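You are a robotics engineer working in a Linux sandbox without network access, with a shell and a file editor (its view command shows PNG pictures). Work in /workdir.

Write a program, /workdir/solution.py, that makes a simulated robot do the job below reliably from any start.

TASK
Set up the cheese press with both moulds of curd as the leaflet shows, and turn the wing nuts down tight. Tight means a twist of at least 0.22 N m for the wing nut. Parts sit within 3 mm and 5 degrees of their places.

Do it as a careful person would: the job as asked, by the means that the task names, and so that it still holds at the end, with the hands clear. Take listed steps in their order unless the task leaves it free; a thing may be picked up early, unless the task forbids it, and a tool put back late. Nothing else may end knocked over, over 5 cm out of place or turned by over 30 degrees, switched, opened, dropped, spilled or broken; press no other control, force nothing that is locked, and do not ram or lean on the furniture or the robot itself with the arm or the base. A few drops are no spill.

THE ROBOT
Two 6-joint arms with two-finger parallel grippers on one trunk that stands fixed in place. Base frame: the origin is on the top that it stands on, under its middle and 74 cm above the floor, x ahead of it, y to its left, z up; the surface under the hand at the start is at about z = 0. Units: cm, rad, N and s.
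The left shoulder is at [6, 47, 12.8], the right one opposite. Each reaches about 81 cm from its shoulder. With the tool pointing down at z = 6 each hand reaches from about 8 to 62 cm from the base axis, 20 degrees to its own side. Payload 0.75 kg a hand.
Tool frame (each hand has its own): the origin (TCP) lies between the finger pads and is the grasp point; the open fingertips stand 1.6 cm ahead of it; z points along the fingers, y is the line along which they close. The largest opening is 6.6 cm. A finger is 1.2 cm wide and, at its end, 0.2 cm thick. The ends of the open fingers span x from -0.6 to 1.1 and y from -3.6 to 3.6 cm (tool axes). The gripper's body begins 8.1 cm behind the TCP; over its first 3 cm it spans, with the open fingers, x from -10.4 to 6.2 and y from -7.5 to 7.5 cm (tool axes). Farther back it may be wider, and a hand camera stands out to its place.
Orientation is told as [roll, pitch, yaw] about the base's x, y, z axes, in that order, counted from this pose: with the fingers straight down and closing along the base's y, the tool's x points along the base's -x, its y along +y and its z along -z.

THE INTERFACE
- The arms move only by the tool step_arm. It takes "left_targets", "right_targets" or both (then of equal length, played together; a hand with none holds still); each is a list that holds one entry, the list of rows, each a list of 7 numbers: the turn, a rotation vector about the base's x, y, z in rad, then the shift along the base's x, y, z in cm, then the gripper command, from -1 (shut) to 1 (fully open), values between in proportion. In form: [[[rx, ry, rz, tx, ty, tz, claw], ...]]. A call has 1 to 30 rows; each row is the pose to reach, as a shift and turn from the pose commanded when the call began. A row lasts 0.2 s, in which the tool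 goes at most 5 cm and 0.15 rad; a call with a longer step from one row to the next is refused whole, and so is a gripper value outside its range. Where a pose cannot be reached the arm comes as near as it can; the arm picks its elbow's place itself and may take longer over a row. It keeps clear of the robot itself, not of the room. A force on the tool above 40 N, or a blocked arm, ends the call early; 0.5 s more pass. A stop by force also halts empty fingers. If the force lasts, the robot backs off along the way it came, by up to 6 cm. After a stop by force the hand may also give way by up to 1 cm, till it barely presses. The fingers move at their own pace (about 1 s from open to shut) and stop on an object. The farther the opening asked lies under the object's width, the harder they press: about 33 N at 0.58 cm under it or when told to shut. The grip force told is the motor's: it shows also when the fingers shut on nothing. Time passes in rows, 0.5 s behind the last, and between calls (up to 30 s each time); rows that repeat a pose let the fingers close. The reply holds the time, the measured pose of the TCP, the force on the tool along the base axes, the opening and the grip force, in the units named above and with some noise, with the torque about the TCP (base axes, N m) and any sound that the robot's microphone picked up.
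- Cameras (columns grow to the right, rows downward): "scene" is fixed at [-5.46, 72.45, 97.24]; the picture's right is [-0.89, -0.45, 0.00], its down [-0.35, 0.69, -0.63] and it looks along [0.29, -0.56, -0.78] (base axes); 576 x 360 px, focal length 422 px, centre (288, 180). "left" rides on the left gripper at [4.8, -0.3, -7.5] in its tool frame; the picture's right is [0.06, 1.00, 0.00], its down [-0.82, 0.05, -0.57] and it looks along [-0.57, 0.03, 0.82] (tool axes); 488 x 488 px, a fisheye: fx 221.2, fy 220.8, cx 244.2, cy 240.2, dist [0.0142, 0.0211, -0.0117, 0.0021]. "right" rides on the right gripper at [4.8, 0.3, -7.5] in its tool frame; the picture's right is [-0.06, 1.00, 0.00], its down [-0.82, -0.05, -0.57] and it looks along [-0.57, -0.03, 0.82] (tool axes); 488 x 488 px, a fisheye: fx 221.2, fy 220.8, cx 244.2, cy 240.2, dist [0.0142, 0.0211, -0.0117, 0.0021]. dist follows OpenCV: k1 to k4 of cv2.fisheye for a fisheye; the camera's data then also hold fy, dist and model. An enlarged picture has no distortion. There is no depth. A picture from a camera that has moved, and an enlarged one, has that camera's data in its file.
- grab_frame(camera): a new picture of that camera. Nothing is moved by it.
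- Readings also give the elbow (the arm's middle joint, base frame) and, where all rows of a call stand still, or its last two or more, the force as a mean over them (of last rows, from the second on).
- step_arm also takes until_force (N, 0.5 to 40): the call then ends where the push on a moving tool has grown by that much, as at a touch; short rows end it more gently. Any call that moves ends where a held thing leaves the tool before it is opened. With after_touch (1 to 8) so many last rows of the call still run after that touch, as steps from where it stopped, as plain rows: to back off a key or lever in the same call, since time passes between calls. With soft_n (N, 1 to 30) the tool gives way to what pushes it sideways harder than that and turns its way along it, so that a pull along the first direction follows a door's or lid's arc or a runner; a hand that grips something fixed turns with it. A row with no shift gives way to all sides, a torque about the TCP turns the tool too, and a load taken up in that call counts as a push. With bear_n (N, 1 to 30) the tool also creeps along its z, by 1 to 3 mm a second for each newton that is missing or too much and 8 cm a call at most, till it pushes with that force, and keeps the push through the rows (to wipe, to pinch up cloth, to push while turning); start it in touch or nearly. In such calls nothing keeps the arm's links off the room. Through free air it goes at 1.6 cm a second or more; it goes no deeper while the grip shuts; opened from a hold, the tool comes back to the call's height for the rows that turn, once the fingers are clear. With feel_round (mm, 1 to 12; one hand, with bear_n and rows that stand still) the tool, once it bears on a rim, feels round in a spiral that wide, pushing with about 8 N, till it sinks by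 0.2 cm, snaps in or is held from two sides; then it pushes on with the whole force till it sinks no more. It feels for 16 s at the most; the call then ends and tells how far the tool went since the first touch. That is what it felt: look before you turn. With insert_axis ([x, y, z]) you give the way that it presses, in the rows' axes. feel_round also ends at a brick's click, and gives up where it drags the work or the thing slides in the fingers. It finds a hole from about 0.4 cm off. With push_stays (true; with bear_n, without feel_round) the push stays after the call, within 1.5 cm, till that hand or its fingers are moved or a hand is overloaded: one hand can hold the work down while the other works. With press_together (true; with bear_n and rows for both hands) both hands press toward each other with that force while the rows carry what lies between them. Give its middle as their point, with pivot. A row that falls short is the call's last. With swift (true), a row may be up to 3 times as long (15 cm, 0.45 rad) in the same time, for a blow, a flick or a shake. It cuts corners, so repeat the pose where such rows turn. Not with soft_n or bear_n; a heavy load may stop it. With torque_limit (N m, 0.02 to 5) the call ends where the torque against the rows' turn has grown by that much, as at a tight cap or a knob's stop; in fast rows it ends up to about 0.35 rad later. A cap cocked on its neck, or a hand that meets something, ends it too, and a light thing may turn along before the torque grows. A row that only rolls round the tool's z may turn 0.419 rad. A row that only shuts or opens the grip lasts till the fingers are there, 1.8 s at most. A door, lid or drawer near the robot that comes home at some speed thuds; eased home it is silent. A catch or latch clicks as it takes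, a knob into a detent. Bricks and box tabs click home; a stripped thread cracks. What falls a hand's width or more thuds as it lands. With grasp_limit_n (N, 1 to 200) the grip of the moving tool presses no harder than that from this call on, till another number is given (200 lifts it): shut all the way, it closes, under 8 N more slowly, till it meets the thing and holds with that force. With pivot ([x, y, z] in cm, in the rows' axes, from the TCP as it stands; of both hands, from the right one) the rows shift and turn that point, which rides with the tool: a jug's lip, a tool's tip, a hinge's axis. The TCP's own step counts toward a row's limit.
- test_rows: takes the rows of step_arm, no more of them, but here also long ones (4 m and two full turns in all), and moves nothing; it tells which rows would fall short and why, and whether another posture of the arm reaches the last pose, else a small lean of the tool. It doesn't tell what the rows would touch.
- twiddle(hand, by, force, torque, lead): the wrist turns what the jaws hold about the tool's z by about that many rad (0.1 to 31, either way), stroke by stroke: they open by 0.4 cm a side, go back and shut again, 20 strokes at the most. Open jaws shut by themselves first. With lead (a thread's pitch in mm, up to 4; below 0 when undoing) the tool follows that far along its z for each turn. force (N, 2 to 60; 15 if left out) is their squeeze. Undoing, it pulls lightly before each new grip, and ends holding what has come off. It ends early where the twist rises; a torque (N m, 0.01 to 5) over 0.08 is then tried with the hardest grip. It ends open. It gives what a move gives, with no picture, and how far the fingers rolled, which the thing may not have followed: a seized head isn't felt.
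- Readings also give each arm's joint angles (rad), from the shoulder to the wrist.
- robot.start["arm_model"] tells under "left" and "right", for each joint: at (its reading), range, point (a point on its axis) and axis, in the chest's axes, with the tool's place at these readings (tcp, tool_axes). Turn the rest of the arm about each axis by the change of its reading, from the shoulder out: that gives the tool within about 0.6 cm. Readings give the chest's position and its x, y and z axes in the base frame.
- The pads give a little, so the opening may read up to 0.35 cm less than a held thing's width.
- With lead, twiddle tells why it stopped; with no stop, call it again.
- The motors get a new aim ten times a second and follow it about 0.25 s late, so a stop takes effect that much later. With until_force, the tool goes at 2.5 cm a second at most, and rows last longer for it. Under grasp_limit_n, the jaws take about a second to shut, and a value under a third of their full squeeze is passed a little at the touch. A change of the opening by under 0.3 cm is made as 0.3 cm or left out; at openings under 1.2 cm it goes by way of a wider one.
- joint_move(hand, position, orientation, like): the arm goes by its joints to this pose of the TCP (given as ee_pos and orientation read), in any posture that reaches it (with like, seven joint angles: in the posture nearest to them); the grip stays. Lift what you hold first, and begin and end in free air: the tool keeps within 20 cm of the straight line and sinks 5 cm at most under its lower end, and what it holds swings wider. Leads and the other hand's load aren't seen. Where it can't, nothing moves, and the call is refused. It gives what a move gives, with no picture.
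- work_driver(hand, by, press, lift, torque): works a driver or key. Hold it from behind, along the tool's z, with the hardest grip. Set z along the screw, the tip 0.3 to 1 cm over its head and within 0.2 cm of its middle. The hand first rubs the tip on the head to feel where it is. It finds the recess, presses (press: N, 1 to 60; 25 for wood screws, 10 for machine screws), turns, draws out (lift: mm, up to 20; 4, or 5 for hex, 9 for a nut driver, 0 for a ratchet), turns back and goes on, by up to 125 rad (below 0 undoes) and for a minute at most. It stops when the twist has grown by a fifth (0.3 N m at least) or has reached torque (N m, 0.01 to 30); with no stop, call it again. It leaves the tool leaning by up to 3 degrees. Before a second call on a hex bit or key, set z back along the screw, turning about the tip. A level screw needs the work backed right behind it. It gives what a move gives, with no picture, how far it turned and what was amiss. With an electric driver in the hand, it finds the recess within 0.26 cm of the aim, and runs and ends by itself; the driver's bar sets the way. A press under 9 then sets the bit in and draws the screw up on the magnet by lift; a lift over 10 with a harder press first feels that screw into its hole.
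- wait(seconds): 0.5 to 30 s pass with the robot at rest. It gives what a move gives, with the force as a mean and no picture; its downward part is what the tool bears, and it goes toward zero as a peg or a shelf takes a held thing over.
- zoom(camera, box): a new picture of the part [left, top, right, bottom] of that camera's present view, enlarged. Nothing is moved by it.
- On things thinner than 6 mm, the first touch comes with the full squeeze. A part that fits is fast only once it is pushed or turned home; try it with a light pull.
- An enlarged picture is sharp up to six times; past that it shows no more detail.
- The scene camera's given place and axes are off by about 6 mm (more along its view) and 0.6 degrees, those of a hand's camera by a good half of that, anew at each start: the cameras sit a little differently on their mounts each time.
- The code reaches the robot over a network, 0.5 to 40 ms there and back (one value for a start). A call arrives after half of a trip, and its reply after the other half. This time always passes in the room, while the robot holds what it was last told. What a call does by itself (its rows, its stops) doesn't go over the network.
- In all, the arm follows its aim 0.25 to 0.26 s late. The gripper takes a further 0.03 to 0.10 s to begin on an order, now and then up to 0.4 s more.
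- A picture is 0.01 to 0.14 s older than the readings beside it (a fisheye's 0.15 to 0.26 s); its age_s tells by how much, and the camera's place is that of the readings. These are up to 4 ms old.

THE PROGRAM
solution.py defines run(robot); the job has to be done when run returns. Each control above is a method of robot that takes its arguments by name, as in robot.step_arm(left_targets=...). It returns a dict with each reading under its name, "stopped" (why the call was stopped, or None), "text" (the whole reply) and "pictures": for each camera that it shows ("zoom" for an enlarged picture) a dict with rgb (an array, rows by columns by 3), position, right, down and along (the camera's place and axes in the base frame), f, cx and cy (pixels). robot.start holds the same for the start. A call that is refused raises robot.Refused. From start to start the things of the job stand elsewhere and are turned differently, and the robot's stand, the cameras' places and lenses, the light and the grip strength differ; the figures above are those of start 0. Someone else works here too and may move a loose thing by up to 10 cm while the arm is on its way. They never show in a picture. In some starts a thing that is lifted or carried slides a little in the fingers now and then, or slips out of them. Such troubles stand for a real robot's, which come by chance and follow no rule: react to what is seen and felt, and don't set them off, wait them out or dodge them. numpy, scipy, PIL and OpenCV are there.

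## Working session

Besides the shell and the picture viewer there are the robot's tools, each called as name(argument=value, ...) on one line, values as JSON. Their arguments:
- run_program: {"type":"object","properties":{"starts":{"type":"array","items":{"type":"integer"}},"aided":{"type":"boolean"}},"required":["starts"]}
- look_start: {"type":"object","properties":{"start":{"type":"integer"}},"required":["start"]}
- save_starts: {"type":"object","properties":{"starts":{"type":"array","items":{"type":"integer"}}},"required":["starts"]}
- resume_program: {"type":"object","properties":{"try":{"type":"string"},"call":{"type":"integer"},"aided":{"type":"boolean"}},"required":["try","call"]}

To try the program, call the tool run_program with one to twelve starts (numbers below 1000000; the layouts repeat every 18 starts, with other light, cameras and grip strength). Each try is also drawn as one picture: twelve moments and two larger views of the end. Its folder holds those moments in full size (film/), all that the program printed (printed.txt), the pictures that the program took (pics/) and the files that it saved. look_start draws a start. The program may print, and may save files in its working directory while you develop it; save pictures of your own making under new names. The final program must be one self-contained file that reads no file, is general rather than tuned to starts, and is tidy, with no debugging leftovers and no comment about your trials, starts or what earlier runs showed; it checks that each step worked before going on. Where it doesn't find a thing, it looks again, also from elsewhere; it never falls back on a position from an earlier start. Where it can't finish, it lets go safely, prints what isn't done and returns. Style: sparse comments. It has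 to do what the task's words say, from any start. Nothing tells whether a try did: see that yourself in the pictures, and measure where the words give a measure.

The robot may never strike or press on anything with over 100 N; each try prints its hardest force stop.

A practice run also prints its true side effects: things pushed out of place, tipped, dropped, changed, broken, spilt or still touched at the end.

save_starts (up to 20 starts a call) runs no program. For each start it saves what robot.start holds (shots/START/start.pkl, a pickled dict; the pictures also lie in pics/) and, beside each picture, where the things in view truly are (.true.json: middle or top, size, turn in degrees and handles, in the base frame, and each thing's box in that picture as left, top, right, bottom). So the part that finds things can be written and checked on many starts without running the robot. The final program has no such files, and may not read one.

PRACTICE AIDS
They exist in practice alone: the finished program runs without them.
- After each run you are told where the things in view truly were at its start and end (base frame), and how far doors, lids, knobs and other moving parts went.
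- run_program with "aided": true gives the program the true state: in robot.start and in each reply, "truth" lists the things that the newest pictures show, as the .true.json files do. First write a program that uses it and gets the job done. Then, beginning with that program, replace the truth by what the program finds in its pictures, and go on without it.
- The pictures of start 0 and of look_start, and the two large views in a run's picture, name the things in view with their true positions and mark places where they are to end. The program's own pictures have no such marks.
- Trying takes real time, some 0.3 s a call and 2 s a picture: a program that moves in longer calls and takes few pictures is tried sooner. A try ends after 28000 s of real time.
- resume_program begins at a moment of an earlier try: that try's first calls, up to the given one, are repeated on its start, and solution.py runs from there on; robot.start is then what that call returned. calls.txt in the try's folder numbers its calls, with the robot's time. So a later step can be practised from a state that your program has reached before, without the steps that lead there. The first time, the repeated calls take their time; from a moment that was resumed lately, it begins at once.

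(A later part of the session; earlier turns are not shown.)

```bash
cd /workdir && cat src/a_base.py src/d_arm.py && cat dev/off.py dev/ed.py dev/trace.py build.sh final.sh resume.sh
```

```text
"""Assemble the cheese press with two arms, guided by the hand cameras."""
import collections
import contextlib
import functools
import itertools

import cv2
import numpy as np
from scipy.spatial import ConvexHull
from scipy.spatial.transform import Rotation

inv, norm, rad = np.linalg.inv, np.linalg.norm, np.radians
UP = np.array([0.0, 0.0, 1.0])


class Trouble(Exception):
    """A step did not work; it may be tried again."""


# ---------------------------------------------------------------- poses

def turn(v):
    return cv2.Rodrigues(np.array(v, float))[0] if np.ndim(v) == 1 else Rotation.from_rotvec(v).as_matrix()


def turn_of(R):
    axis, cosine = np.array([R[2, 1] - R[1, 2], R[0, 2] - R[2, 0], R[1, 0] - R[0, 1]]) / 2, (R.trace() - 1) / 2
    if cosine < -0.9:
        return Rotation.from_matrix(R).as_rotvec()
    return axis * np.arctan2(norm(axis), cosine) / max(norm(axis), 1e-15)


def frame(p=(0, 0, 0), v=(0, 0, 0)):
    T = np.eye(4)
    T[:3, :3], T[:3, 3] = turn(v), p
    return T


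def flat(x, y, z=0.0, yaw=0.0):
    return frame((x, y, z), (0, 0, yaw))


def apply(T, P):
    return np.asarray(P) @ T[:3, :3].T + T[:3, 3]


def nudged(T, d):
    """T turned about its own origin by d[:3] and shifted by d[3:], in base axes."""
    N = T.copy()
    N[:3, :3] = turn(d[:3]) @ T[:3, :3]
    N[:3, 3] += d[3:]
    return N


def shifted(T, d):
    return frame(d) @ T


def gap(A, B):
    """The nudge that takes B to A."""
    return np.concatenate([turn_of(A[:3, :3] @ B[:3, :3].T), A[:3, 3] - B[:3, 3]])


def yaw_of(T):
    return np.arctan2(T[1, 0], T[0, 0])


def tilt_of(T):
    return np.arccos(np.clip(T[2, 2], -1, 1))


def lowest(pose, solids):
    return min(apply(pose, solid.corners)[:, 2].min() for solid in solids)


def wrap(a, period=2 * np.pi):
    return (a + period / 2) % period - period / 2


def hand_pose(p, yaw, lean=0.0):
    """Fingers down, turned by yaw and leaning about their closing line, away from the camera."""
    return frame(p, (0, 0, yaw)) @ frame(v=(0, np.pi - lean, 0))


def jacobian(f, n, h=1e-5):
    f0 = f(np.zeros(n))
    return f0, np.stack([(f(h * e) - f0) / h for e in np.eye(n)], -1)


class Chain:
    """Kinematics of one arm."""
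    JOINTS = [0, 1, 3, 4, 5, 6]

    def __init__(self, model, chest):
        self.chest = frame(chest)
        self.at, self.range, self.points, axes = (
            np.array(model[k], float)[self.JOINTS] for k in ("at", "range", "point", "axis"))
        self.axes = axes / norm(axes, axis=1, keepdims=True)
        self.tool = frame(model["tcp"], turn_of(np.array(model["tool_axes"]).T))
        tool, axes, points = self.links(np.zeros(6))
        self.from_zero, self.signs, self.shoulder, self.wrist = inv(tool), np.sign(axes.sum(1)), points[1], points[4]
        upper, fore = points[2] - points[1], points[4] - points[2]
        self.upper, self.fore, self.kink = norm(upper), norm(fore), np.arctan2(upper[0], upper[2])

    def links(self, q):
        """The tool's pose, and each joint's axis and a point on it."""
        T, axes, points = self.chest, [], []
        for angle, w, p in zip(q - self.at, self.axes, self.points):
            axes.append(T[:3, :3] @ w)
            points.append(apply(T, p))
            step = frame(p, angle * w)
            step[:3, 3] -= step[:3, :3] @ p
            T = T @ step
        return T @ self.tool, np.array(axes), np.array(points)

    def pose(self, q):
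        return self.links(q)[0]

    def motion(self, q):
        T, axes, points = self.links(q)
        return T, np.r_[axes.T, np.cross(axes, T[:3, 3] - points).T]

    def solve(self, T, near):
        """Joint angles for T with the elbow up and the wrist set as in near, or None."""
        moved = T @ self.from_zero
        x, y, z = apply(moved, self.wrist) - self.shoulder
        cosine = (x * x + y * y + z * z - self.upper ** 2 - self.fore ** 2) / (2 * self.upper * self.fore)
        if abs(cosine) > 0.99 or np.hypot(x, y) < 6:
            return None
        bearing, bend = np.arctan2(y, x), np.arccos(cosine)
        upper = np.arctan2(np.hypot(x, y), z) - np.arctan2(self.fore * np.sin(bend), self.upper + self.fore * cosine)
        M = turn((0, -upper - bend, 0)) @ turn((0, 0, -bearing)) @ moved[:3, :3]
        twist, pitch, roll = np.arctan2(M[1, 2], M[0, 2]), np.arccos(min(M[2, 2], 1)), np.arctan2(M[2, 1], -M[2, 0])
        if np.cos(twist - self.signs[3] * near[3]) < 0:
            twist, pitch, roll = twist + np.pi, -pitch, roll + np.pi
        return near + wrap(self.signs * (bearing, upper - self.kink, bend + self.kink, twist, pitch, roll) - near)

    def within(self, q, margin=0.06):
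        return bool(np.all(q > self.range[:, 0] + margin) and np.all(q < self.range[:, 1] - margin))


# ---------------------------------------------------------------- arms

SHOULDER_JOINT, ROLL_JOINT = np.eye(6)[[1, 5]]


class Arm:
    """One arm, in true coordinates: the readings corrected by the errors that calibration finds."""
    # Joint zeros, tilt and shift of the arm's base, turn and shift of the camera on its mount.
    ERRORS = np.r_[rad([2, 1.5, 1.5, 3.5, 2.5, 2]), rad([0.6] * 2), [0.6] * 3, rad([0.4] * 3), [0.35] * 3]
    JERK = np.array([1.6, 0, 3.2, 1.8, 2.1, 1.6]) * 1e-3

    def __init__(self, rig, side):
        self.rig, self.side, self.sign = rig, side, 1 if side == "left" else -1
        self.chain = Chain(rig.reply["arm_model"][side], rig.reply["chest position"])
        self.errors = np.zeros(len(self.ERRORS))
        self.slack, self.strain, self.claw = np.zeros(6), np.zeros(6), 1.0
        self.load = self.grasp = self.hold = self.stopped = None
        self.read()
        self.aimed = self.q
        self.eye = inv(self.chain.pose(self.q)) @ Picture(rig.reply["pictures"][side]).told

    def read(self):
        told = {key[len(self.side) + 1:]: v for key, v in self.rig.reply.items() if key.startswith(self.side + "_")}
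        tool = frame(told["ee_pos"], Rotation.from_euler("xyz", told["orientation"]).as_rotvec()) @ frame(v=(0, np.pi, 0))
        angles = np.array(told["joint angles"])[Chain.JOINTS]
        pose, J = self.chain.motion(angles)
        weights = 1 / np.r_[[0.001] * 3, [0.007] * 3]
        J, miss = J * weights[:, None], gap(tool, pose) * weights
        self.q = angles + np.linalg.solve(J.T @ J + np.eye(6) / 0.0008 ** 2, J.T @ miss)
        self.width, self.force, self.torque = told["grip_width"], np.array(told["wrist_force"]), np.array(told["torque"])

    def footing(self, errors):
        return frame(self.chain.shoulder + errors[8:11], (*errors[6:8], 0)) @ frame(-self.chain.shoulder)

    def tool(self, q, errors=None):
        errors = self.errors if errors is None else errors
        return self.footing(errors) @ self.chain.pose(q + errors[:6])

    def camera(self, q, errors=None):
        errors = self.errors if errors is None else errors
        return self.tool(q, errors) @ self.eye @ frame(errors[14:], errors[11:14])

    @property
    def pose(self):
        return self.tool(self.q)

    @property
    def wound(self):
        """The last joint's angle, clockwise from behind."""
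        return self.chain.signs[5] * self.q[5]

    @property
    def play(self):
        """How far friction lets each joint trail its aim."""
        return np.array([4.5, 4 + 0.17 * norm(self.pose[:2, 3] - self.chain.shoulder[:2]), 8, 2, 2.6, 4.5]) * 1e-3

    def off_base(self, T):
        """How far the hand keeps from the zone round the arm's foot that the robot will not enter."""
        P = apply(T, OPEN_HAND)
        return np.hypot(norm(P[:, :2] - self.chain.shoulder[:2], axis=1), 3 * (P[:, 2] - 7.5).clip(0)).min() - 11.2

    def solve(self, T, near=None, margin=0.06):
        """The readings at which the tool truly has pose T, or None."""
        T = inv(self.footing(self.errors)) @ T
        q = self.chain.solve(T, np.zeros(6) if near is None else near)
        if q is None:
            return None
        q = q - self.errors[:6]
        return q if self.chain.within(q, margin) and min(q[2], q[2] + self.errors[2]) > 0.2 + 2 * margin else None

    def call(self, name, turned=0.0, **options):
        """Work one of the robot's controls; turned is the change of the joints' aims. False if it was stopped."""
        try:
            before, self.rig.reply = self.q, getattr(self.rig.robot, name)(**options)
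        except self.rig.robot.Refused as refusal:
            raise Trouble(f"the robot refused a move: {refusal}") from None
        for arm in self.rig.arms:
            arm.read()
        self.stopped, self.aimed = self.rig.reply["stopped"], self.aimed + turned
        behind = self.slack + turned - (self.q - before)
        self.slack = np.clip(behind, -self.play, self.play)
        self.strain = self.strain + behind - self.slack
        if self.stopped:
            self.aimed, self.slack, self.strain = self.q, self.play * (0, 1, 1, 0, 0, 0), np.zeros(6)
        return not self.stopped

    def holds(self):
        if self.stopped:
            self.aim([np.zeros(6)] * 4)
        return self.width > 0.1

    def wake(self):
        """Command the pose that is read, so that the joints' aims are known."""
        self.aimed, self.slack = self.q, self.play * (0, 1, 1, 0, 0, 0)
        self.call("joint_move", hand=self.side, **{name: list(self.rig.reply[f"{self.side}_{key}"]) for name, key in (
            ("position", "ee_pos"), ("orientation", "orientation"), ("like", "joint angles"))})

    def aim(self, turns, **options):
        """Send the joints' aims through these changes, a row each."""
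        base = self.chain.pose(self.aimed)
        rows = [[*map(float, gap(self.chain.pose(self.aimed + d), base)), self.claw] for d in turns]
        return self.call("step_arm", turns[-1], **{self.side + "_targets": [rows]}, **options)

    def follow(self, path, speed=3.6, **options):
        """Go through the joint angles of path, leading each joint by its friction. False if stopped."""
        knots = np.vstack([self.q, path])
        poses = [self.chain.pose(q) for q in knots]
        steps = np.array([gap(b, a) for a, b in zip(poses, poses[1:])])
        length = np.r_[0, np.cumsum(np.maximum(norm(steps[:, 3:], axis=1) / speed, norm(steps[:, :3], axis=1) / 0.105) + 1e-6)]
        n = int(np.ceil(length[-1]))
        marks = np.linspace(0, 1, n + 1) if n < 4 else np.cumsum(np.r_[0, 0.5, np.ones(n - 1), 0.5]) / n
        qs = np.column_stack([np.interp(marks * length[-1], length, column) for column in knots.T])
        for first in range(1, len(qs), 28):
            lead, turns = self.slack, []
            for before, q in zip(qs[first - 1:], qs[first:first + 28]):
                lead = np.clip(lead + 6 * (q - before), -self.play, self.play)
                turns.append(q + lead - self.q - self.slack)
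            if not self.aim(turns + turns[-1:] * (first + 28 >= len(qs)), **options):
                return False
        return True

    def straight(self, goal, start=None):
        """Joint angles along the straight line to goal, or None."""
        q = self.q if start is None else start
        begin, path = self.tool(q), []
        way = gap(goal, begin)
        for t in np.linspace(0, 1, int(max(norm(way[3:]) / 1.5, norm(way[:3]) / 0.1)) + 2)[1:]:
            q = self.solve(nudged(begin, t * way), q, 0.01)
            if q is None:
                return None
            path.append(q)

    def move(self, goal, **options):
        path = self.straight(goal)
        if path is None:
            raise Trouble("a pose is out of reach")
        return self.follow(path, **options)

    def leverage(self, q):
        """How far the tool sinks for a turn of the shoulder."""
        return -self.chain.motion(q + self.errors[:6])[1][5, 1]

    def sink(self, depth):
        """Lower the tool by the shoulder alone, which keeps it from jerking sideways."""
        return self.follow([self.q + SHOULDER_JOINT * depth / self.leverage(self.q)], speed=0.3)

    def poise(self, goal, height):
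        """Go to where the shoulder alone has that far to lower the tool to goal."""
        q = self.solve(goal, self.q, 0.0)
        if q is None:
            raise Trouble("a pose is out of reach")
        self.move(self.tool(q - SHOULDER_JOINT * height / self.leverage(q)), speed=0.6)

    def settle(self, goal, within, point=(0, 0, 0), spin=0.02, tries=8):
        """Set the other joints so that the shoulder alone can lower a point of the tool to its place."""
        offset, scale = frame(point), np.r_[0.008, 0.008, spin, [within] * 3]
        for _ in range(tries):
            here = self.pose @ offset
            miss = gap(goal @ offset, here) / scale
            J = jacobian(lambda d: gap(self.tool(self.q + d) @ offset, here), 6)[1] / scale[:, None]
            options = []
            for used in itertools.product((0, 1), repeat=5):
                A = J * np.insert(used, 1, 1)
                step = np.linalg.solve(A.T @ A + np.eye(6) * 300, A.T @ miss)
                options.append((np.sum((miss - J @ step) ** 2) + np.sum((A * self.JERK) ** 2), step * (1 - SHOULDER_JOINT)))
            step = min(options, key=lambda option: option[0])[1]
            say("  settle", options[0][0], miss * scale, step * 1e3)  #D
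            if options[0][0] < 2 or not step.any():
                return
            self.follow([self.q + step])

    def roll(self, angle, step=0.14, **options):
        """Turn the last joint alone; a positive angle is clockwise from behind. False if stopped."""
        n = int(abs(angle) / step) + 1
        for first in range(0, n, 28):
            turns = [ROLL_JOINT * self.chain.signs * angle * (k + 1) / n for k in range(min(28, n - first))]
            if not self.aim(turns + turns[-1:] * 2, **options):
                return False
        return True

    def height_over(self, goal):
        return self.pose[2, 3] - goal[2, 3]

    def relax(self):
        """Take back what the aims have run ahead of the joints."""
        self.aim([-self.strain - self.slack] * 2)
        self.strain, self.slack = np.zeros(6), np.zeros(6)

    def raised(self, q, height):
        """Joint angles from q up to a height, drawing in where the arm is too short; or None."""
        path, T = [q], self.tool(q)
        while T[2, 3] < height - 0.01:
            T = shifted(T, UP * min(2, height - T[2, 3]))
            inward = (self.chain.shoulder - T[:3, 3]) * (1, 1, 0)
            for _ in range(6):
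                q = self.solve(T, path[-1], 0.035)
                if q is not None:
                    break
                T = shifted(T, inward / norm(inward) * np.sign(norm(inward) - 30))
            else:
                return None
            path.append(q)

    def over(self, T, height):
        """The pose that far above T, or the nearest one that the arm reaches."""
        q = self.solve(T, margin=0.01)
        path = None if q is None else self.raised(q, T[2, 3] + height)
        return shifted(T, UP * height) if path is None else self.tool(path[-1])

    def rise(self, height):
        goal = self.over(self.pose, height)
        for _ in range(3):
            if self.height_over(goal) < -0.4:
                self.move(goal, speed=1.5)

    def grip(self, width, limit=None):
        self.claw = float(np.clip(width / 3.3 - 1, -1, 1))
        self.aim([np.zeros(6)] * 3, **({"grasp_limit_n": limit} if limit else {}))

    def look(self, at=None, span=None):
        """A picture of the hand's camera, or an enlarged one of span cm round a point."""
        if at is None:
            data = self.rig.robot.grab_frame(camera=self.side)["pictures"][self.side]
        else:
            lens = self.rig.lenses[self.side]
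            lens.pose = self.camera(self.q)
            half, size = np.clip(span * lens.scale(at) / 2, 41, 115), np.array(lens.rgb.shape[1::-1])
            middle = np.clip(lens.project(at), half, size - half)
            box = [*map(float, middle - half), *map(float, middle + half)]
            data = self.rig.robot.zoom(camera=self.side, box=box)["pictures"]["zoom"]
        picture = Picture(data)
        picture.arm, picture.width = self, self.width
        picture.q = self.chain.solve(picture.told @ inv(self.eye), self.q)
        if picture.q is None:
            picture.q = self.q
        return self.locate(picture)

    def look_at(self, shape, pose):
        near = 2 * shape.radius * self.rig.lenses[self.side].focal[0] / norm(pose[:3, 3] - self.camera(self.q)[:3, 3]) > 230
        return self.look() if near and shape.radius > 4 else self.look(apply(pose, shape.middle), 2 * shape.radius + 2)

    def locate(self, picture):
        picture.pose, picture.tool = self.camera(picture.q), self.tool(picture.q)
        picture.blockers = [(picture.tool, fingers(round(picture.width, 1)) + [RAIL])]
        return picture


class Rig:
    """The robot, and the fit of both arms' errors and the press's place to all that the cameras saw."""

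    def __init__(self, robot):
        self.robot, self.reply = robot, robot.start
        self.lenses = {side: Picture(robot.start["pictures"][side]) for side in ("left", "right")}
        self.arms = [Arm(self, side) for side in self.lenses]
        self.spread = np.r_[Arm.ERRORS, Arm.ERRORS, 30, 30, 1]
        self.guess, self.state = np.zeros(len(self.spread)), np.zeros(len(self.spread))
        self.cov, self.sightings = np.diag(self.spread ** 2), []

    @property
    def press(self):
        return flat(*self.state[-3:-1], 0, self.state[-1])

    def assume(self, pose):
        self.guess[-3:] = self.state[-3:] = pose[0, 3], pose[1, 3], yaw_of(pose)

    def share(self, arm):
        n = len(Arm.ERRORS)
        return np.r_[np.arange(n) + n * self.arms.index(arm), -3, -2, -1]

    def expect(self, arm, q, thing, x):
        """Where the press or the fingers should stand as the camera sees it."""
        pose = flat(*x[-3:-1], 0, x[-1]) if thing is PRESS else arm.tool(q, x[:-3])
        return inv(arm.camera(q, x[:-3])) @ pose

    def note(self, picture, thing, pose, cov):
        self.sightings.append(dict(arm=picture.arm, q=picture.q, thing=thing, camera=picture.pose, pose=pose, at=None,
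                                   white=np.linalg.cholesky(inv(cov + spread_of(0.04, 0.02))).T))
        for _ in range(4):
            A, b = np.diag(self.spread ** -2.0), (self.guess - self.state) / self.spread ** 2
            for s in self.sightings:
                part = self.share(s["arm"])
                x = self.state[part]
                if s["at"] is None or np.abs((x - s["at"]) / self.spread[part]).max() > 0.25:
                    s["at"] = x
                    s["miss"], s["J"] = jacobian(lambda d: s["white"] @ gap(
                        s["pose"], s["camera"] @ self.expect(s["arm"], s["q"], s["thing"], x + d)), len(x))
                miss = s["miss"] + s["J"] @ (x - s["at"])
                weight = 1 / (1 + miss @ miss / 40) if s is not self.sightings[-1] or _ else 1
                A[np.ix_(part, part)] += weight * s["J"].T @ s["J"]
                b[part] -= weight * s["J"].T @ miss
            self.cov = inv(A)
            self.state = self.state + self.cov @ b
        for arm in self.arms:
            arm.errors = self.state[self.share(arm)[:-3]]
import sys,pickle,glob,os; sys.path[:0]=['/workdir','/workdir/dev']
exec(''.join(open(f).read() for f in sorted(glob.glob('/workdir/src/*.py')))+open('/workdir/dev/debug.py').read())
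from mont import mont
from scipy.optimize import least_squares
def loadlog(run):
    L=pickle.load(open(f'/workdir/runs/{run}/log.pkl','rb'))
    files=sorted((f for f in glob.glob(f'/workdir/runs/{run}/pics/*.png') if not os.path.basename(f).startswith('000_')),key=lambda f:int(os.path.basename(f).split('_')[0]))
    shots=[e for e in L[1:] if e[3]['pictures']]
    for e,f in zip(shots[::-1],files[::-1]): FILES[run,e[0]]=f
    return L
FILES={}
def withrgb(run,entry):
    n,name,k,r=entry;r=dict(r);r['pictures']={c:dict(p,rgb=cv2.imread(FILES[run,n] if n else f'/workdir/runs/{run}/pics/000_{c}.png')[:,:,::-1].copy()) for c,p in r['pictures'].items()};return r
def rigof(run,state):
    L=loadlog(run)
    class R: start=withrgb(run,L[0])
    rig=Rig(R);rig.state=state
    for a in rig.arms: a.errors=state[rig.share(a)[:-3]]
    return rig,L
def picof(run,rig,L,n):
    e=L[n];side=e[2]['camera'];arm=rig.arms[side=='right'];p=Picture(list(withrgb(run,e)['pictures'].values())[0])
    last=[x for x in L[:n] if 'left_ee_pos' in x[3]][-1][3]
    p.arm=arm;p.width=last[side+'_grip_width'];p.q=arm.chain.solve(p.told@inv(arm.eye),np.array(last[side+'_joint angles'])[Chain.JOINTS]);p.n=n
    return arm.locate(p)
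def survey(run):
    state,views=pickle.load(open(f'/workdir/runs/{run}/views.pkl','rb'))
    rig,L=rigof(run,state)
    return rig,[(tag,picof(run,rig,L,n)) for tag,n in views]
import json
def truth(start):
    f=glob.glob(f'/workdir/shots/{start%18}/**/*scene*.true.json',recursive=True)[0]
    return json.load(open(f))
class End(Exception): pass
class Replay:
    Refused=type('Refused',(Exception,),{})
    def __init__(self,run,stop=10**9):
        self.run,self.L,self.n,self.stop=run,loadlog(run),0,stop; self.start=withrgb(run,self.L[0]); _LOG[:]=[self.L[0]]
    def __getattr__(self,name):
        def call(**k):
            self.n+=1
            if self.n>=len(self.L) or self.n>self.stop or self.L[self.n][1]!=name: raise End(f'{self.n} {name}')
            _LOG.append(self.L[self.n])
            return withrgb(self.run,self.L[self.n])
        return call
def replay(run,stop=10**9):
    os.makedirs('/workdir/tmp/r',exist_ok=True); os.chdir('/workdir/tmp/r')
    job=Job(Replay(run,stop))
    try: job.work()
    except (End,Trouble) as e: print('ended',repr(e)); job.tb=e.__traceback__
    os.chdir('/workdir')
    return job
def pic(job,n):
    r=job.rig.robot; return picof(r.run,job.rig,r.L,n)
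def sub(f,a,b,n=1):
    s=open(f).read(); assert a in s,(f,a); open(f,'w').write(s.replace(a,b) if n==0 else s.replace(a,b,n))
def jobat(run,n):
    import base64
    S=pickle.load(open(f'/workdir/runs/{run}/states.pkl','rb'))
    class R: start={'pictures':{}}; Refused=Exception
    _LOG[:]=[]
    job=restore(R,base64.b64encode(pickle.dumps(S[n]))); job.L=loadlog(run); job.run=run
    job.pic=lambda k: picof(run,job.rig,job.L,k)
    return job
def sub(f,a,b,n=1):
    f='/workdir/src/'+f
    s=open(f).read(); assert a in s,(f,a); open(f,'w').write(s.replace(a,b) if n==0 else s.replace(a,b,n))
def between(f,a,b,new):
    f='/workdir/src/'+f
    s=open(f).read(); i=s.index(a); j=s.index(b,i+1) if b else len(s); open(f,'w').write(s[:i]+new+s[j:])
import pickle,sys,numpy as np
np.set_printoptions(precision=2,suppress=True,linewidth=200)
L=pickle.load(open(f'/workdir/runs/{sys.argv[1]}/log.pkl','rb')); side=sys.argv[4]
for n,name,k,r in L[int(sys.argv[2]):int(sys.argv[3])+1]:
    rows=k.get(side+'_targets',[[]])[0]
    if side+'_ee_pos' not in r: print(n,name); continue
    print(n,name[:5],len(rows),np.array(rows[-1]) if rows else '',{a:b for a,b in k.items() if 'targets' not in a},'->',r[side+'_ee_pos'],'q6',r[side+'_joint angles'][-1],'w',r[side+'_grip_width'],r[side+'_finger_force'],r[side+'_wrist_force'],(r['stopped'] or '')[:8]+(r['stopped'] or '')[11:17]+(r['stopped'] or '')[30:48])
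#!/bin/bash
cd /workdir && cat src/*.py dev/debug.py ${1:-dev/main.py} > solution.py && python -c "exec(open('solution.py').read())" && wc -l solution.py
#!/bin/bash
cd /workdir && cat src/*.py dev/main_final.py | grep -v '#D$' > solution.py && python -c "exec(open('solution.py').read())" && wc -l solution.py && grep -n -E "\b(say|snap|keep|nuts|truly)\(" solution.py; python -m pyflakes solution.py 2>/dev/null; true
#!/bin/bash
cd /workdir && python dev/blob.py $1 $2 && cat dev/state.py ${3:-dev/main_resume.py} > tmp/m.py && ./build.sh tmp/m.py
```

```bash
cd /workdir && cat src/b_shapes.py src/f_plan.py
```

```text
# ---------------------------------------------------------------- shapes

class Solid:
    """A convex body."""

    def __init__(self, corners):
        self.corners = np.array(corners, float)
        self.planes = np.unique(ConvexHull(self.corners).equations.round(5), axis=0)
        self.middle = (self.corners.min(0) + self.corners.max(0)) / 2
        self.radius = norm(self.corners - self.middle, axis=1).max()

    def outside(self, P):
        """About how far each point lies outside."""
        return (self.planes[:, :3] @ P.T + self.planes[:, 3:]).max(0)

    def maybe_hides(self, eye, P):
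        rays = P - eye
        return norm(np.cross(rays, self.middle - eye), axis=1) < (self.radius + 0.5) * norm(rays, axis=1)

    def hides(self, eye, P, grow):
        a = self.planes[:, :3] @ eye + self.planes[:, 3] - grow
        b = P @ self.planes[:, :3].T + self.planes[:, 3] - grow
        t = a / np.where(np.abs(a - b) < 1e-9, 1e-9, a - b)
        enter = np.where(b < a, t, 0).max(1).clip(0)
        leave = np.where(b < a, 1, t).min(1).clip(None, 1)
        return enter < leave

    def shell(self, pitch):
        """Points spread over the surface."""
        low, high = self.corners.min(0), self.corners.max(0)
        P = grid(*(np.linspace(a, b, int((b - a) / pitch) + 2) for a, b in zip(low, high)))
        for _ in range(3):
            out = P @ self.planes[:, :3].T + self.planes[:, 3]
            P = P - out.max(1).clip(0)[:, None] * self.planes[out.argmax(1), :3]
        return P[self.outside(P) > -0.3]


def grid(*ranges):
    return np.stack(np.meshgrid(*ranges, indexing="ij"), -1).reshape(-1, len(ranges)).astype(float)


def block(x, y, z):
    """A box; a single number stands for a span to both sides."""
    return Solid(grid(*((-s, s) if np.isscalar(s) else s for s in (x, y, z))))


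def drum(r, z0, z1, at=(0, 0), top=None):
    a = np.arange(20) * np.pi / 10
    return Solid([(at[0] + s * np.cos(t), at[1] + s * np.sin(t), z) for t in a for s, z in ((r, z0), (top or r, z1))])


def line(a, b, n):
    """Points on an edge. Each has its direction, whether hue alone tells it, and the side from which it shows."""
    a, b = np.array(a, float), np.array(b, float)
    t = (np.arange(n)[:, None] + 0.75) / (n + 0.5)
    return np.c_[a + t * (b - a), np.tile((b - a) / norm(b - a), (n, 1)), np.zeros((n, 2))]


def circle(r, z, n, at=(0, 0)):
    a = (np.arange(n) + 0.5) * 2 * np.pi / n
    return np.c_[at[0] + r * np.cos(a), at[1] + r * np.sin(a), np.full(n, z), -np.sin(a), np.cos(a), np.zeros((n, 3))]


def oblong(x, y, z, nx, ny, corner=0.2):
    return np.vstack([line((s * (corner - x), -s * y, z), (s * (x - corner), -s * y, z), nx) for s in (1, -1)]
                     + [line((s * x, s * (corner - y), z), (s * x, s * (y - corner), z), ny) for s in (1, -1)])


def by_hue(loop):
    return loop + np.eye(8)[6]


def from_outside(loop):
    return loop + np.eye(8)[7]


def from_inside(loop):
    return loop - np.eye(8)[7]


class Shape:
    """What is known of a thing: its edges, solid bulk and round sides, points that show its colour, the turn after
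    which it looks the same, the tilts at which it can lie, and the tilt from which it rocks back upright."""

    def __init__(self, name, edges, solids, sides=(), skin=None, colour=None, period=None, height=0, rests=(0,), rocks=0.0):
        self.name, self.edges, self.solids, self.sides = name, np.vstack(edges), solids, sides
        self.skin = None if skin is None else skin[:, :3]
        self.colour, self.period, self.rests, self.rocks = colour, period, rad(rests), rocks
        self.shell = np.vstack([s.shell(max(0.6, s.radius / 14)) for s in solids] or [self.edges[:, :3]])
        self.radius, self.height = norm(self.shell[:, :2], axis=1).max(), max(height, self.shell[:, 2].max())
        self.middle = UP * self.height / 2
        self.vivid, self.rough = colour in ("red", "wood", "blue"), 0.07 * (colour == "red")

    def outline(self, eye):
        """The edge points that can be seen from eye, in the thing's own frame."""
        E = self.edges
        parts = [E[E[:, 7] * np.sum(np.cross(E[:, 3:6], UP) * (eye - E[:, :3]), 1) >= 0]]
        for at, r, z0, z1, n in self.sides:
            d = eye[:2] - at
            if norm(d) > r * 1.2:
                for a in np.arctan2(d[1], d[0]) + np.arccos(r / norm(d)) * np.array([1, -1]):
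                    x, y = at[0] + r * np.cos(a), at[1] + r * np.sin(a)
                    parts.append(line((x, y, z0), (x, y, z1), n))
        E = np.vstack(parts)
        for solid in self.solids:
            E = E[~solid.hides(eye, E[:, :3], -0.025)]
        return E


AXIS = (0.0, 0.0)
RODS, RINGS = ((10.8, 0.0), (-10.8, 0.0)), ((3.9, 0.0), (-3.9, 0.0))
BASE_TOP, SHOULDER, ROD_TIP = 2.38, 14.3, 16.12

PRESS = Shape(
    "press",
    [oblong(13, 7, BASE_TOP, 32, 18), oblong(13, 7, 0, 16, 8), oblong(8.68, 5.18, BASE_TOP, 16, 9)]
    + [circle(0.3, ROD_TIP, 12, at) for at in RODS] + [circle(0.4, ROD_TIP - 0.23, 8, at) for at in RODS],
    [block(13, 7, (0, BASE_TOP))] + [drum(0.59, BASE_TOP, SHOULDER, at) for at in RODS]
    + [drum(0.39, SHOULDER, ROD_TIP - 0.23, at) for at in RODS]
    + [drum(0.39, ROD_TIP - 0.23, ROD_TIP, at, 0.3) for at in RODS],
    [(at, 0.6, 4.5, SHOULDER - 0.3, 14) for at in RODS] + [(at, 0.4, SHOULDER + 0.4, ROD_TIP - 0.3, 4) for at in RODS],
    oblong(12, 6, BASE_TOP, 12, 6), "wood", np.pi)

PAN = Shape(
    "whey pan",
    [by_hue(oblong(8.43, 4.93, 0.25, 30, 24, 0.8)), by_hue(from_inside(oblong(8.5, 5, 2.1, 36, 28, 0.8)))]
    + [loop for at in RINGS for loop in (
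        circle(3.085, 0.8, 24, at), circle(3.32, 0.8, 36, at), from_outside(circle(3.35, 0.3, 30, at)),
        from_inside(circle(2.98, 0.3, 36, at)), from_outside(circle(2.99, 0.7, 36, at)))],
    [block(8.48, (s * 4.72, s * 4.98), (0.3, 2.1)) for s in (1, -1)]
    + [block((s * 8.22, s * 8.48), 4.98, (0.3, 2.1)) for s in (1, -1)] + [block(8.42, 4.92, (0, 0.28))],
    (), np.vstack([oblong(8.15, 4.65, 1.5, 8, 5), oblong(8.55, 5.05, 1.5, 8, 5)]), "blue", np.pi, height=2.4)

RIM = Shape("rim", [by_hue(from_inside(oblong(8.5, 5, 2.25, 40, 30, 0.8)))], [])

MOULD = Shape(
    "mould", [circle(2.89, 5.13, 40), circle(2.6, 5.13, 28), circle(2.9, 0.08, 32)], [drum(2.88, 0.05, 5.13)],
    [(AXIS, 2.9, 0.5, 4.7, 8)], circle(0.9, 5.13, 10), "curd", rests=(0, 90), rocks=0.45)

LIP = Shape("lip", [circle(2.6, 5.13, 40)], [])

FOLLOWER = Shape(
    "follower", [circle(2.5, 1.12, 40), circle(1.39, 3.87, 28), circle(2.5, 0.03, 32)],
    [drum(2.5, 0, 1.12), drum(1.39, 1.12, 3.87)], [(AXIS, 1.39, 1.5, 3.6, 6)],
    np.vstack([circle(0.8, 3.87, 8), circle(2, 1.12, 12), circle(2.51, 0.6, 12)]), "wood", rests=(0, 112, 180), rocks=0.65)

BAR = Shape(
    "bar", [oblong(12.98, 1.79, 1.96, 36, 7), oblong(12.98, 1.79, 0.05, 20, 4)] + [circle(0.68, 1.94, 12, at) for at in RODS],
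    [block(12.98, 1.79, (0, 1.96))], (), np.vstack([oblong(9, 0.9, 1.96, 10, 1), oblong(9, 1.8, 1, 5, 1)]), "wood", np.pi,
    rests=(0, 90), rocks=0.87)

SPRING = Shape(
    "spring", [circle(1.07, 2.66, 28), circle(0.685, 2.66, 16), circle(1.07, 0.3, 20)], [drum(1.07, 0.3, 2.66)],
    [(AXIS, 1.07, 0.5, 2.45, 8)], np.vstack([circle(0.87, 2.66, 8), circle(1.08, 1.5, 16)]), "red",
    rests=(0, 90), rocks=0.3)

COLLAR = Shape(
    "collar", [circle(1.275, 0.97, 32), circle(0.46, 0.97, 14), circle(1.275, 0.02, 24)], [drum(1.275, 0, 0.97)],
    [(AXIS, 1.275, 0, 0.97, 2)], np.vstack([circle(0.87, 0.97, 8), circle(1.28, 0.5, 16)]), "brass",
    rests=(0, 90), rocks=0.7)

WING = ((0.79, 1.24), (1.17, 2.45), (1.9, 2.45), (2.16, 2.12), (2.16, 0.9), (0.92, 0.27))
NUT = Shape(
    "wing nut",
    [circle(0.92, 1.24, 22), circle(0.425, 1.24, 16), circle(0.92, 0.03, 14)]
    + [line((s * a[0], y, a[1]), (s * b[0], y, b[1]), n) for s in (1, -1) for y in (0.215, -0.215)
       for a, b, n in zip(WING, WING[1:], (3, 3, 1, 2, 2))],
    [drum(0.92, 0, 1.24)] + [Solid([(s * x, y, z) for x, z in WING for y in (0.215, -0.215)]) for s in (1, -1)],
    [(AXIS, 0.92, 0, 1.24, 2)], np.vstack([circle(0.68, 1.24, 10), circle(0.93, 0.6, 10)]), "grey", np.pi,
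    rests=(0, 90, 120), rocks=0.5)


def on_card(u, v):
    return u, -9.65 + v * 0.451, v * 0.892


CARD = Shape(
    "leaflet",
    [line(on_card(-21, v), on_card(21, v), n) for v, n in ((0, 30), (14, 12), (29.7, 30))]
    + [line(on_card(s * u, 0.8), on_card(s * u, v), n) for s in (1, -1)
       for u, v, n in ((4.05, 26.6, 7), (12.15, 26.6, 7), (21, 29.7, 24))],
    [Solid([(x, y, z) for x in (21, -21) for y, z in ((-9.65, 0), (3.75, 26.5), (9.65, 0))])])

FINGERTIP = 1.66
RAIL = block((-2.3, 2.7), 7.5, (-10.6, -8))
HAND = [RAIL, Solid([(x, s * y, z) for x, y in ((2.7, 7.5), (4.6, 4)) for s in (1, -1) for z in (-10.6, -8.8)]),
        block((2.7, 6.2), 1.6, (-10, -7.7)), block((-10.5, -2.3), 2.6, (-14.6, -9.6)), drum(4.5, -24, -10.6)]


@functools.lru_cache(64)
def fingers(width):
    """The two fingers in the tool's frame."""
    sections = ((FINGERTIP, -0.25, 0.85, 0.2), (-1, -0.8, 1.45, 1.25), (-5, -2, 2.5, 3.0), (-8, -2, 2.5, 3.4))
    return [Solid([(x, side * (width / 2 + y), z) for z, *xs, thick in sections for x in xs for y in (0, thick)])
            for side in (1, -1)]


OPEN_HAND = np.vstack([solid.shell(1.5) for solid in HAND[:4] + fingers(6.6)])


def finger_outline(width):
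    y, edges = width / 2, []
    for s in (1, -1):
        edges += [line((0.82, s * y, FINGERTIP), (-0.2, s * y, FINGERTIP), 10),
                  line((-0.2, s * y, FINGERTIP), (-0.78, s * y, -2), 16),
                  line((0.82, s * (y + 0.07), FINGERTIP), (1.37, s * (y + 1.19), -1), 12)]
    return Shape("fingers", edges, [])


# ---------------------------------------------------------------- planning

# Height of the fingertips on the part, its width there, the spare opening, the squeeze, and where and how it is taken.
Grip = collections.namedtuple("Grip", "tip width spare force y yaw", defaults=(0, 0))
BY_WINGS, EDGEWISE = Grip(0.8, 4.32, 1.4, 30, 0, np.pi / 2), Grip(-0.6, 2.0, 2.0, 40)
GRIPS = {PAN: [Grip(1.0, 0.28, 1.8, 30, 4.84, yaw) for yaw in (0, np.pi)], MOULD: [Grip(3.1, 5.8, 0.8, 20)],
         FOLLOWER: [Grip(2.5, 2.8, 1.8, 30)], BAR: [Grip(0.45, 3.6, 2.0, 40)], SPRING: [Grip(1.2, 2.15, 1.8, 20)],
         COLLAR: [Grip(0.2, 2.55, 1.8, 30)],
         NUT: [BY_WINGS] + [Grip(0.25, 1.84, 1.6, 30, 0, yaw) for yaw in (0, 0.5, -0.5)]}
RELEASE, LOOK = 0.9, 3.5
# A part's place: on what (None for the table), where on that, and how high above it the part begins to engage
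# and to be guided.
Seat = collections.namedtuple("Seat", "base place entry neck", defaults=(0, 0))
Plan = collections.namedtuple("Plan", "cost arm grip hold take", defaults=[None] * 4)


def hold_of(shape, grip, lean):
    """The part's pose in the tool's frame."""
    pad = frame((0 if grip is BY_WINGS else 0.25, 0, FINGERTIP - 0.5))
    height = grip.tip + 0.5 * (abs(np.cos(lean)) + abs(np.sin(lean)))
    side = frame(shape.middle, (np.pi / 2, 0, 0)) if grip is EDGEWISE else np.eye(4)
    return pad @ inv(side @ hand_pose((0, grip.y, height), grip.yaw, lean))


def depth_round(shape, pose, tool, width):
    """How far the fingers reach down past the part's top."""
    return apply(pose, shape.shell)[:, 2].max() - lowest(tool, fingers(round(width, 1)))


def off_table(tool, width, skim=False):
    """The tool's pose with the fingertips just clear of the table if they would touch it, or if they are to skim it."""
    clear = lowest(tool, fingers(round(width, 1))) - 0.12
    return shifted(tool, -UP * clear) if skim or clear < 0 else tool


def skimmed(shape, pose):
    return shape is NUT and tilt_of(pose) > 1 and pose[2, 3] < 2


def readings(shape, pose):
    """The poses to plan a grasp by: either end of a fallen part may do as its top, and a fallen nut is taken level."""
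    if tilt_of(pose) > 0.5 and shape in (SPRING, COLLAR, BAR):
        return [pose, upended(shape, pose)]
    return [pose @ flat(0, 0, 0, -np.arctan(pose[2, 0] / pose[2, 1])) if skimmed(shape, pose) else pose]


def screwed(shape, seat):
    return shape is NUT and seat.base is PRESS


def as_set(shape, hold, seat):
    """The hold to aim by. A nut is set on with the hand upright; on the table a part may rock the last bit by itself."""
    lean = np.pi - tilt_of(hold)
    spare = lean if screwed(shape, seat) else min(shape.rocks, lean - rad(30)) if standing(seat.place) else 0
    if spare <= 1e-3:
        return hold
    axis = np.cross(hold[:3, 2], -UP)
    level = nudged(hold, np.r_[spare * axis / norm(axis), 0, 0, 0])
    return level if screwed(shape, seat) else level @ frame(UP * lowest(inv(level) @ hold, shape.solids))


class Space:
    """The things that a hand has to keep clear of."""

    def __init__(self, things):
        clouds = [apply(pose, shape.shell) for pose, shape in things]
        self.points, self.count = np.vstack(clouds), len(things)
        self.owner, self.squares = np.repeat(np.arange(self.count), [len(c) for c in clouds]), norm(self.points, axis=1) ** 2

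    def room(self, tool, width, load=None):
        """The distance of each thing, and of the table, from the hand and what it holds."""
        room = np.r_[np.full(self.count, 9.0), lowest(tool, HAND) - 0.7]
        bodies = [(tool, solid, 0.5) for solid in HAND] + [(tool, solid, 0) for solid in fingers(round(min(width, 6.6), 1))]
        if load is not None:
            bodies += [(tool @ load[1], solid, 0) for solid in load[0].solids]
            room[-1] = min(room[-1], lowest(tool @ load[1], load[0].solids))
        for pose, solid, spare in bodies:
            middle = apply(pose, solid.middle)
            near = np.flatnonzero(self.squares - self.points @ (2 * middle) < (solid.radius + 3.5) ** 2 - middle @ middle)
            if len(near):
                np.minimum.at(room, self.owner[near], solid.outside((self.points[near] - pose[:3, 3]) @ pose[:3, :3]) - spare)
        return room

    def free_places(self, shape):
        """Poses at which the part could stand on the table, each with the free margin round it."""
        P = np.unique(self.points[self.points[:, 2] < 12, :2].round(), axis=0)
        half = np.abs(shape.shell[:, :2]).max(0) if shape.radius > 4 else np.zeros(2)
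        yaws = np.arange(0, 3.1, np.pi / (8 if half.any() else 2)) if shape.period else [0]
        for x, y, yaw in grid(range(9, 47, 3), range(-33, 34, 3), yaws):
            local = (P - (x, y)) @ turn(UP * yaw)[:2, :2]
            margin = norm((np.abs(local) - half).clip(0), axis=1).min() - shape.radius * (shape.radius < 4)
            if margin > 1.5 and x - abs(turn(UP * yaw)[0, :2]) @ half > 3:
                yield flat(x, y, 0, yaw), margin


def ways(arm, goal):
    """Ways to the goal that rise to some level and swing over, directly or by a detour; each is a list of legs."""
    def beside(q, angle, aside=0.0, drop=0.0):
        return arm.solve(shifted(arm.tool(q), turn(UP * angle) @ (10, aside, -drop)), q)

    angles, floor = np.arange(8) * np.pi / 4, min(arm.pose[2, 3], arm.tool(goal)[2, 3])
    for level in np.arange(floor, max(floor, 33) + 1, 3):
        up, down = arm.raised(arm.q, level), arm.raised(goal, level)
        if up is None or down is None:
            continue
        start, end, climb = up[-1], down[-1], arm.tool(goal)[2, 3] - level
        home = arm.solve(hand_pose((24, arm.sign * 28, level), 0))
        detours = [[]] + [[beside(q, angle)] for q in (start, end) for angle in angles]
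        if arm.load:
            detours += [[beside(end, angle, aside, max(0, climb)), beside(end, angle)] for angle in angles
                        for aside in ((0,) if climb > 4 else (15, -15))]
        detours += [] if home is None else [[home], [np.r_[home[:5], start[5]], np.r_[home[:5], end[5]]]]
        for stops in ([start, *vias, end] for vias in detours if all(q is not None for q in vias)):
            legs = [np.linspace(a, b, int(np.abs(b - a) @ (30, 30, 20, 12, 12, 7)) + 2)[1:] for a, b in zip(stops, stops[1:])]
            yield [leg for leg in (up[1:], *legs, down[-2::-1]) if len(leg)]


def route(arm, goal, space):
    """The shortest free way to the goal. A load is kept low, and off the press, where it can be."""
    load, ends = arm.load and (arm.load.shape, arm.hold), [arm.pose, arm.tool(goal)]
    allowed = [np.minimum(room, 0.7 * room) - 0.1 for room in (space.room(T, arm.width, load) for T in ends)]
    floor, to_press = min(9, *(T[2, 3] for T in ends)) - 0.5, inv(arm.rig.press)

    @functools.cache
    def safe(q, margin):
        T = arm.tool(np.array(q))
        away = [norm(T[:2, 3] - E[:2, 3]) for E in ends]
        needed = np.minimum(margin, np.min([a + 0.4 * d for a, d in zip(allowed, away)], 0))
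        return (T[2, 3] > floor and (arm.off_base(T) > 0 or min(away) < 1)
                and np.all(space.room(T, arm.width, load) > needed))

    def cost(legs):
        knots = np.vstack([arm.q, *legs])
        knots = knots[np.linspace(0, len(knots) - 1, 12).astype(int)]
        lengths = np.abs(np.diff(knots, axis=0)) @ (40, 40, 20, 5, 5, 3)
        if load:
            P = apply(to_press, [apply(arm.tool(q), arm.hold[:3, 3]) for q in (knots[1:] + knots[:-1]) / 2])
            lengths *= (0.4 + P[:, 2] / 6) * (1 + 2 * np.all(np.abs(P[:, :2]) < (15, 9), 1))
        return lengths.sum() + 4 * len(legs)

    options = sorted(ways(arm, goal), key=cost)
    for margin, legs in itertools.product((1.35 if load and load[0] is PAN else 2.2, 1.0), options):
        if all(safe(tuple(q), margin) for first in (2, 0, 1, 3) for leg in legs for q in leg[first::4]):
            return legs
    raise Trouble("there is no free way for the hand")


def within_reach(arm, pose):
    return norm(pose[:3, 3] - arm.chain.shoulder) < 72


def stance(arm, space, pose, period, hold, width, rise, shunned, roll=0.0, needed=None):
    """The cost and tool pose of the best way to stand at a part's pose, with room to rise from there.

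    At a pinch it will do that the arm can rise straight by what is needed, and has to draw in above that.
    """
    options, demands = [], [(0, rise, 0.09, 0.5)] + [(6, needed, 0.03, 0.3)] * bool(needed)
    for yaw in np.arange(0, 6.2, period or np.pi / 12):
        T = pose @ flat(0, 0, 0, yaw) @ inv(hold)
        if T[2, 2] > -0.5 or abs(T[2, 1]) > 0.72 or arm.off_base(T) < 0.5:
            continue
        for cost, height, margin, bend in demands:
            top = arm.solve(shifted(T, UP * height), margin=margin)
            q = None if top is None else arm.solve(T, top, margin)
            if q is not None and min(q[2], top[2]) > bend:
                cost += ((np.pi - tilt_of(T)) / 0.35) ** 2 + (T[2, 1] / 0.15) ** 2 + q[3] ** 2 + 0.5 / arm.off_base(T) ** 2
                cost += 0.05 * (arm.chain.signs[5] * q[5] - roll) ** 2 + 0.15 / (min(q[2], top[2]) - 0.2) ** 2
                cost += sum(4 for other, S in shunned if other is arm and norm(gap(T, S) * (4, 4, 4, 1, 1, 1)) < 2.5)
                options.append((cost, T))
                break
    best, least = (np.inf, None), -0.3 if arm.load else 0.15
    for cost, T in sorted(options, key=lambda option: option[0]):
        if cost < best[0]:
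            room = np.min([space.room(shifted(T, UP * z), width) for z in np.linspace(0, rise, 4)], 0)
            cost += np.sum((0.8 / (room.clip(0.05) + 0.1)) ** 2) if room.min() > least else np.inf
            best = min(best, (cost, T), key=lambda option: option[0])
    return best


def takings(arms, space, shape, pose, shunned, leans=(0, 10, -10, 20, -20, 30, -30, 40)):
    """The ways to take a part, the best first. One that lies on its side is taken with the hand leaning to its top."""
    plans, arms = [], [arm for arm in arms if within_reach(arm, pose)]
    grips = [EDGEWISE] if shape is BAR and abs(pose[2, 1]) > 0.7 else GRIPS[shape]
    for pose, arm, grip in itertools.product(readings(shape, pose), arms, grips):
        slants = [side * (tilt_of(pose) - rad(lean)) for side in (1, -1) for lean in (0, 15, 25, 35, 42, 48, 54)]
        for lean in slants if tilt_of(pose) > 0.5 and grip is not EDGEWISE else rad(leans):
            hold, width = hold_of(shape, grip, lean), grip.width + grip.spare
            cost, T = stance(arm, space, pose, shape.period, hold, width, shape.height - grip.tip + LOOK - 1, shunned)
            if T is not None:
                take = off_table(T, width, skimmed(shape, pose))
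                plans.append(Plan(cost + (shape is NUT and grip is not BY_WINGS), arm, grip, inv(take) @ T @ hold, take))
    return sorted(plans, key=lambda p: p.cost)


def giving(arm, space, shape, grip, hold, seat, place, shunned):
    """The cost and tool pose of the best way to put a held part in a seat."""
    if screwed(shape, seat) and (grip is not BY_WINGS or tilt_of(hold) < rad(173) or norm(hold[:2, 3]) > 0.3):
        return np.inf, None
    rise, needed = (ROD_TIP - 1, None) if shape is PAN and seat.base is PRESS else (seat.entry + LOOK, seat.entry + 1)
    cost, T = stance(arm, space, place, None if screwed(shape, seat) else shape.period, as_set(shape, hold, seat),
                     grip.width + RELEASE, rise, shunned, -2.4 * screwed(shape, seat), needed)
    stretch = norm(place[:2, 3] - arm.chain.shoulder[:2]) - 52 if shape is COLLAR and seat.base else 0
    return cost + (max(0, stretch) / 3) ** 2, T


def cheapest(plans, space, shape, seat, place, shunned, limit=np.inf):
    """The best of these ways to take a part, counting what it costs to put it in the seat."""
    best = Plan(limit)
    for p in plans:
        if p.cost < best.cost:
            cost = p.cost + giving(p.arm, space, shape, p.grip, p.hold, seat, place, shunned)[0]
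            best = min(best, p._replace(cost=cost), key=lambda option: option.cost)
    return best


def handy(places, arms, *points):
    """The free places, ordered by how well they suit these arms and lie on the way between the points."""
    def cost(place):
        pose, margin = place
        reaches = [norm(pose[:2, 3] - arm.chain.shoulder[:2]) for arm in arms]
        return (sum(max(0, r - 44) ** 2 / 60 + max(0, 26 - r) ** 2 / 16 for r in reaches) + 8 / margin ** 2
                + 0.03 * sum(norm(pose[:2, 3] - point[:2]) for point in points))
    return [pose for pose, _ in sorted(places, key=cost)]
```

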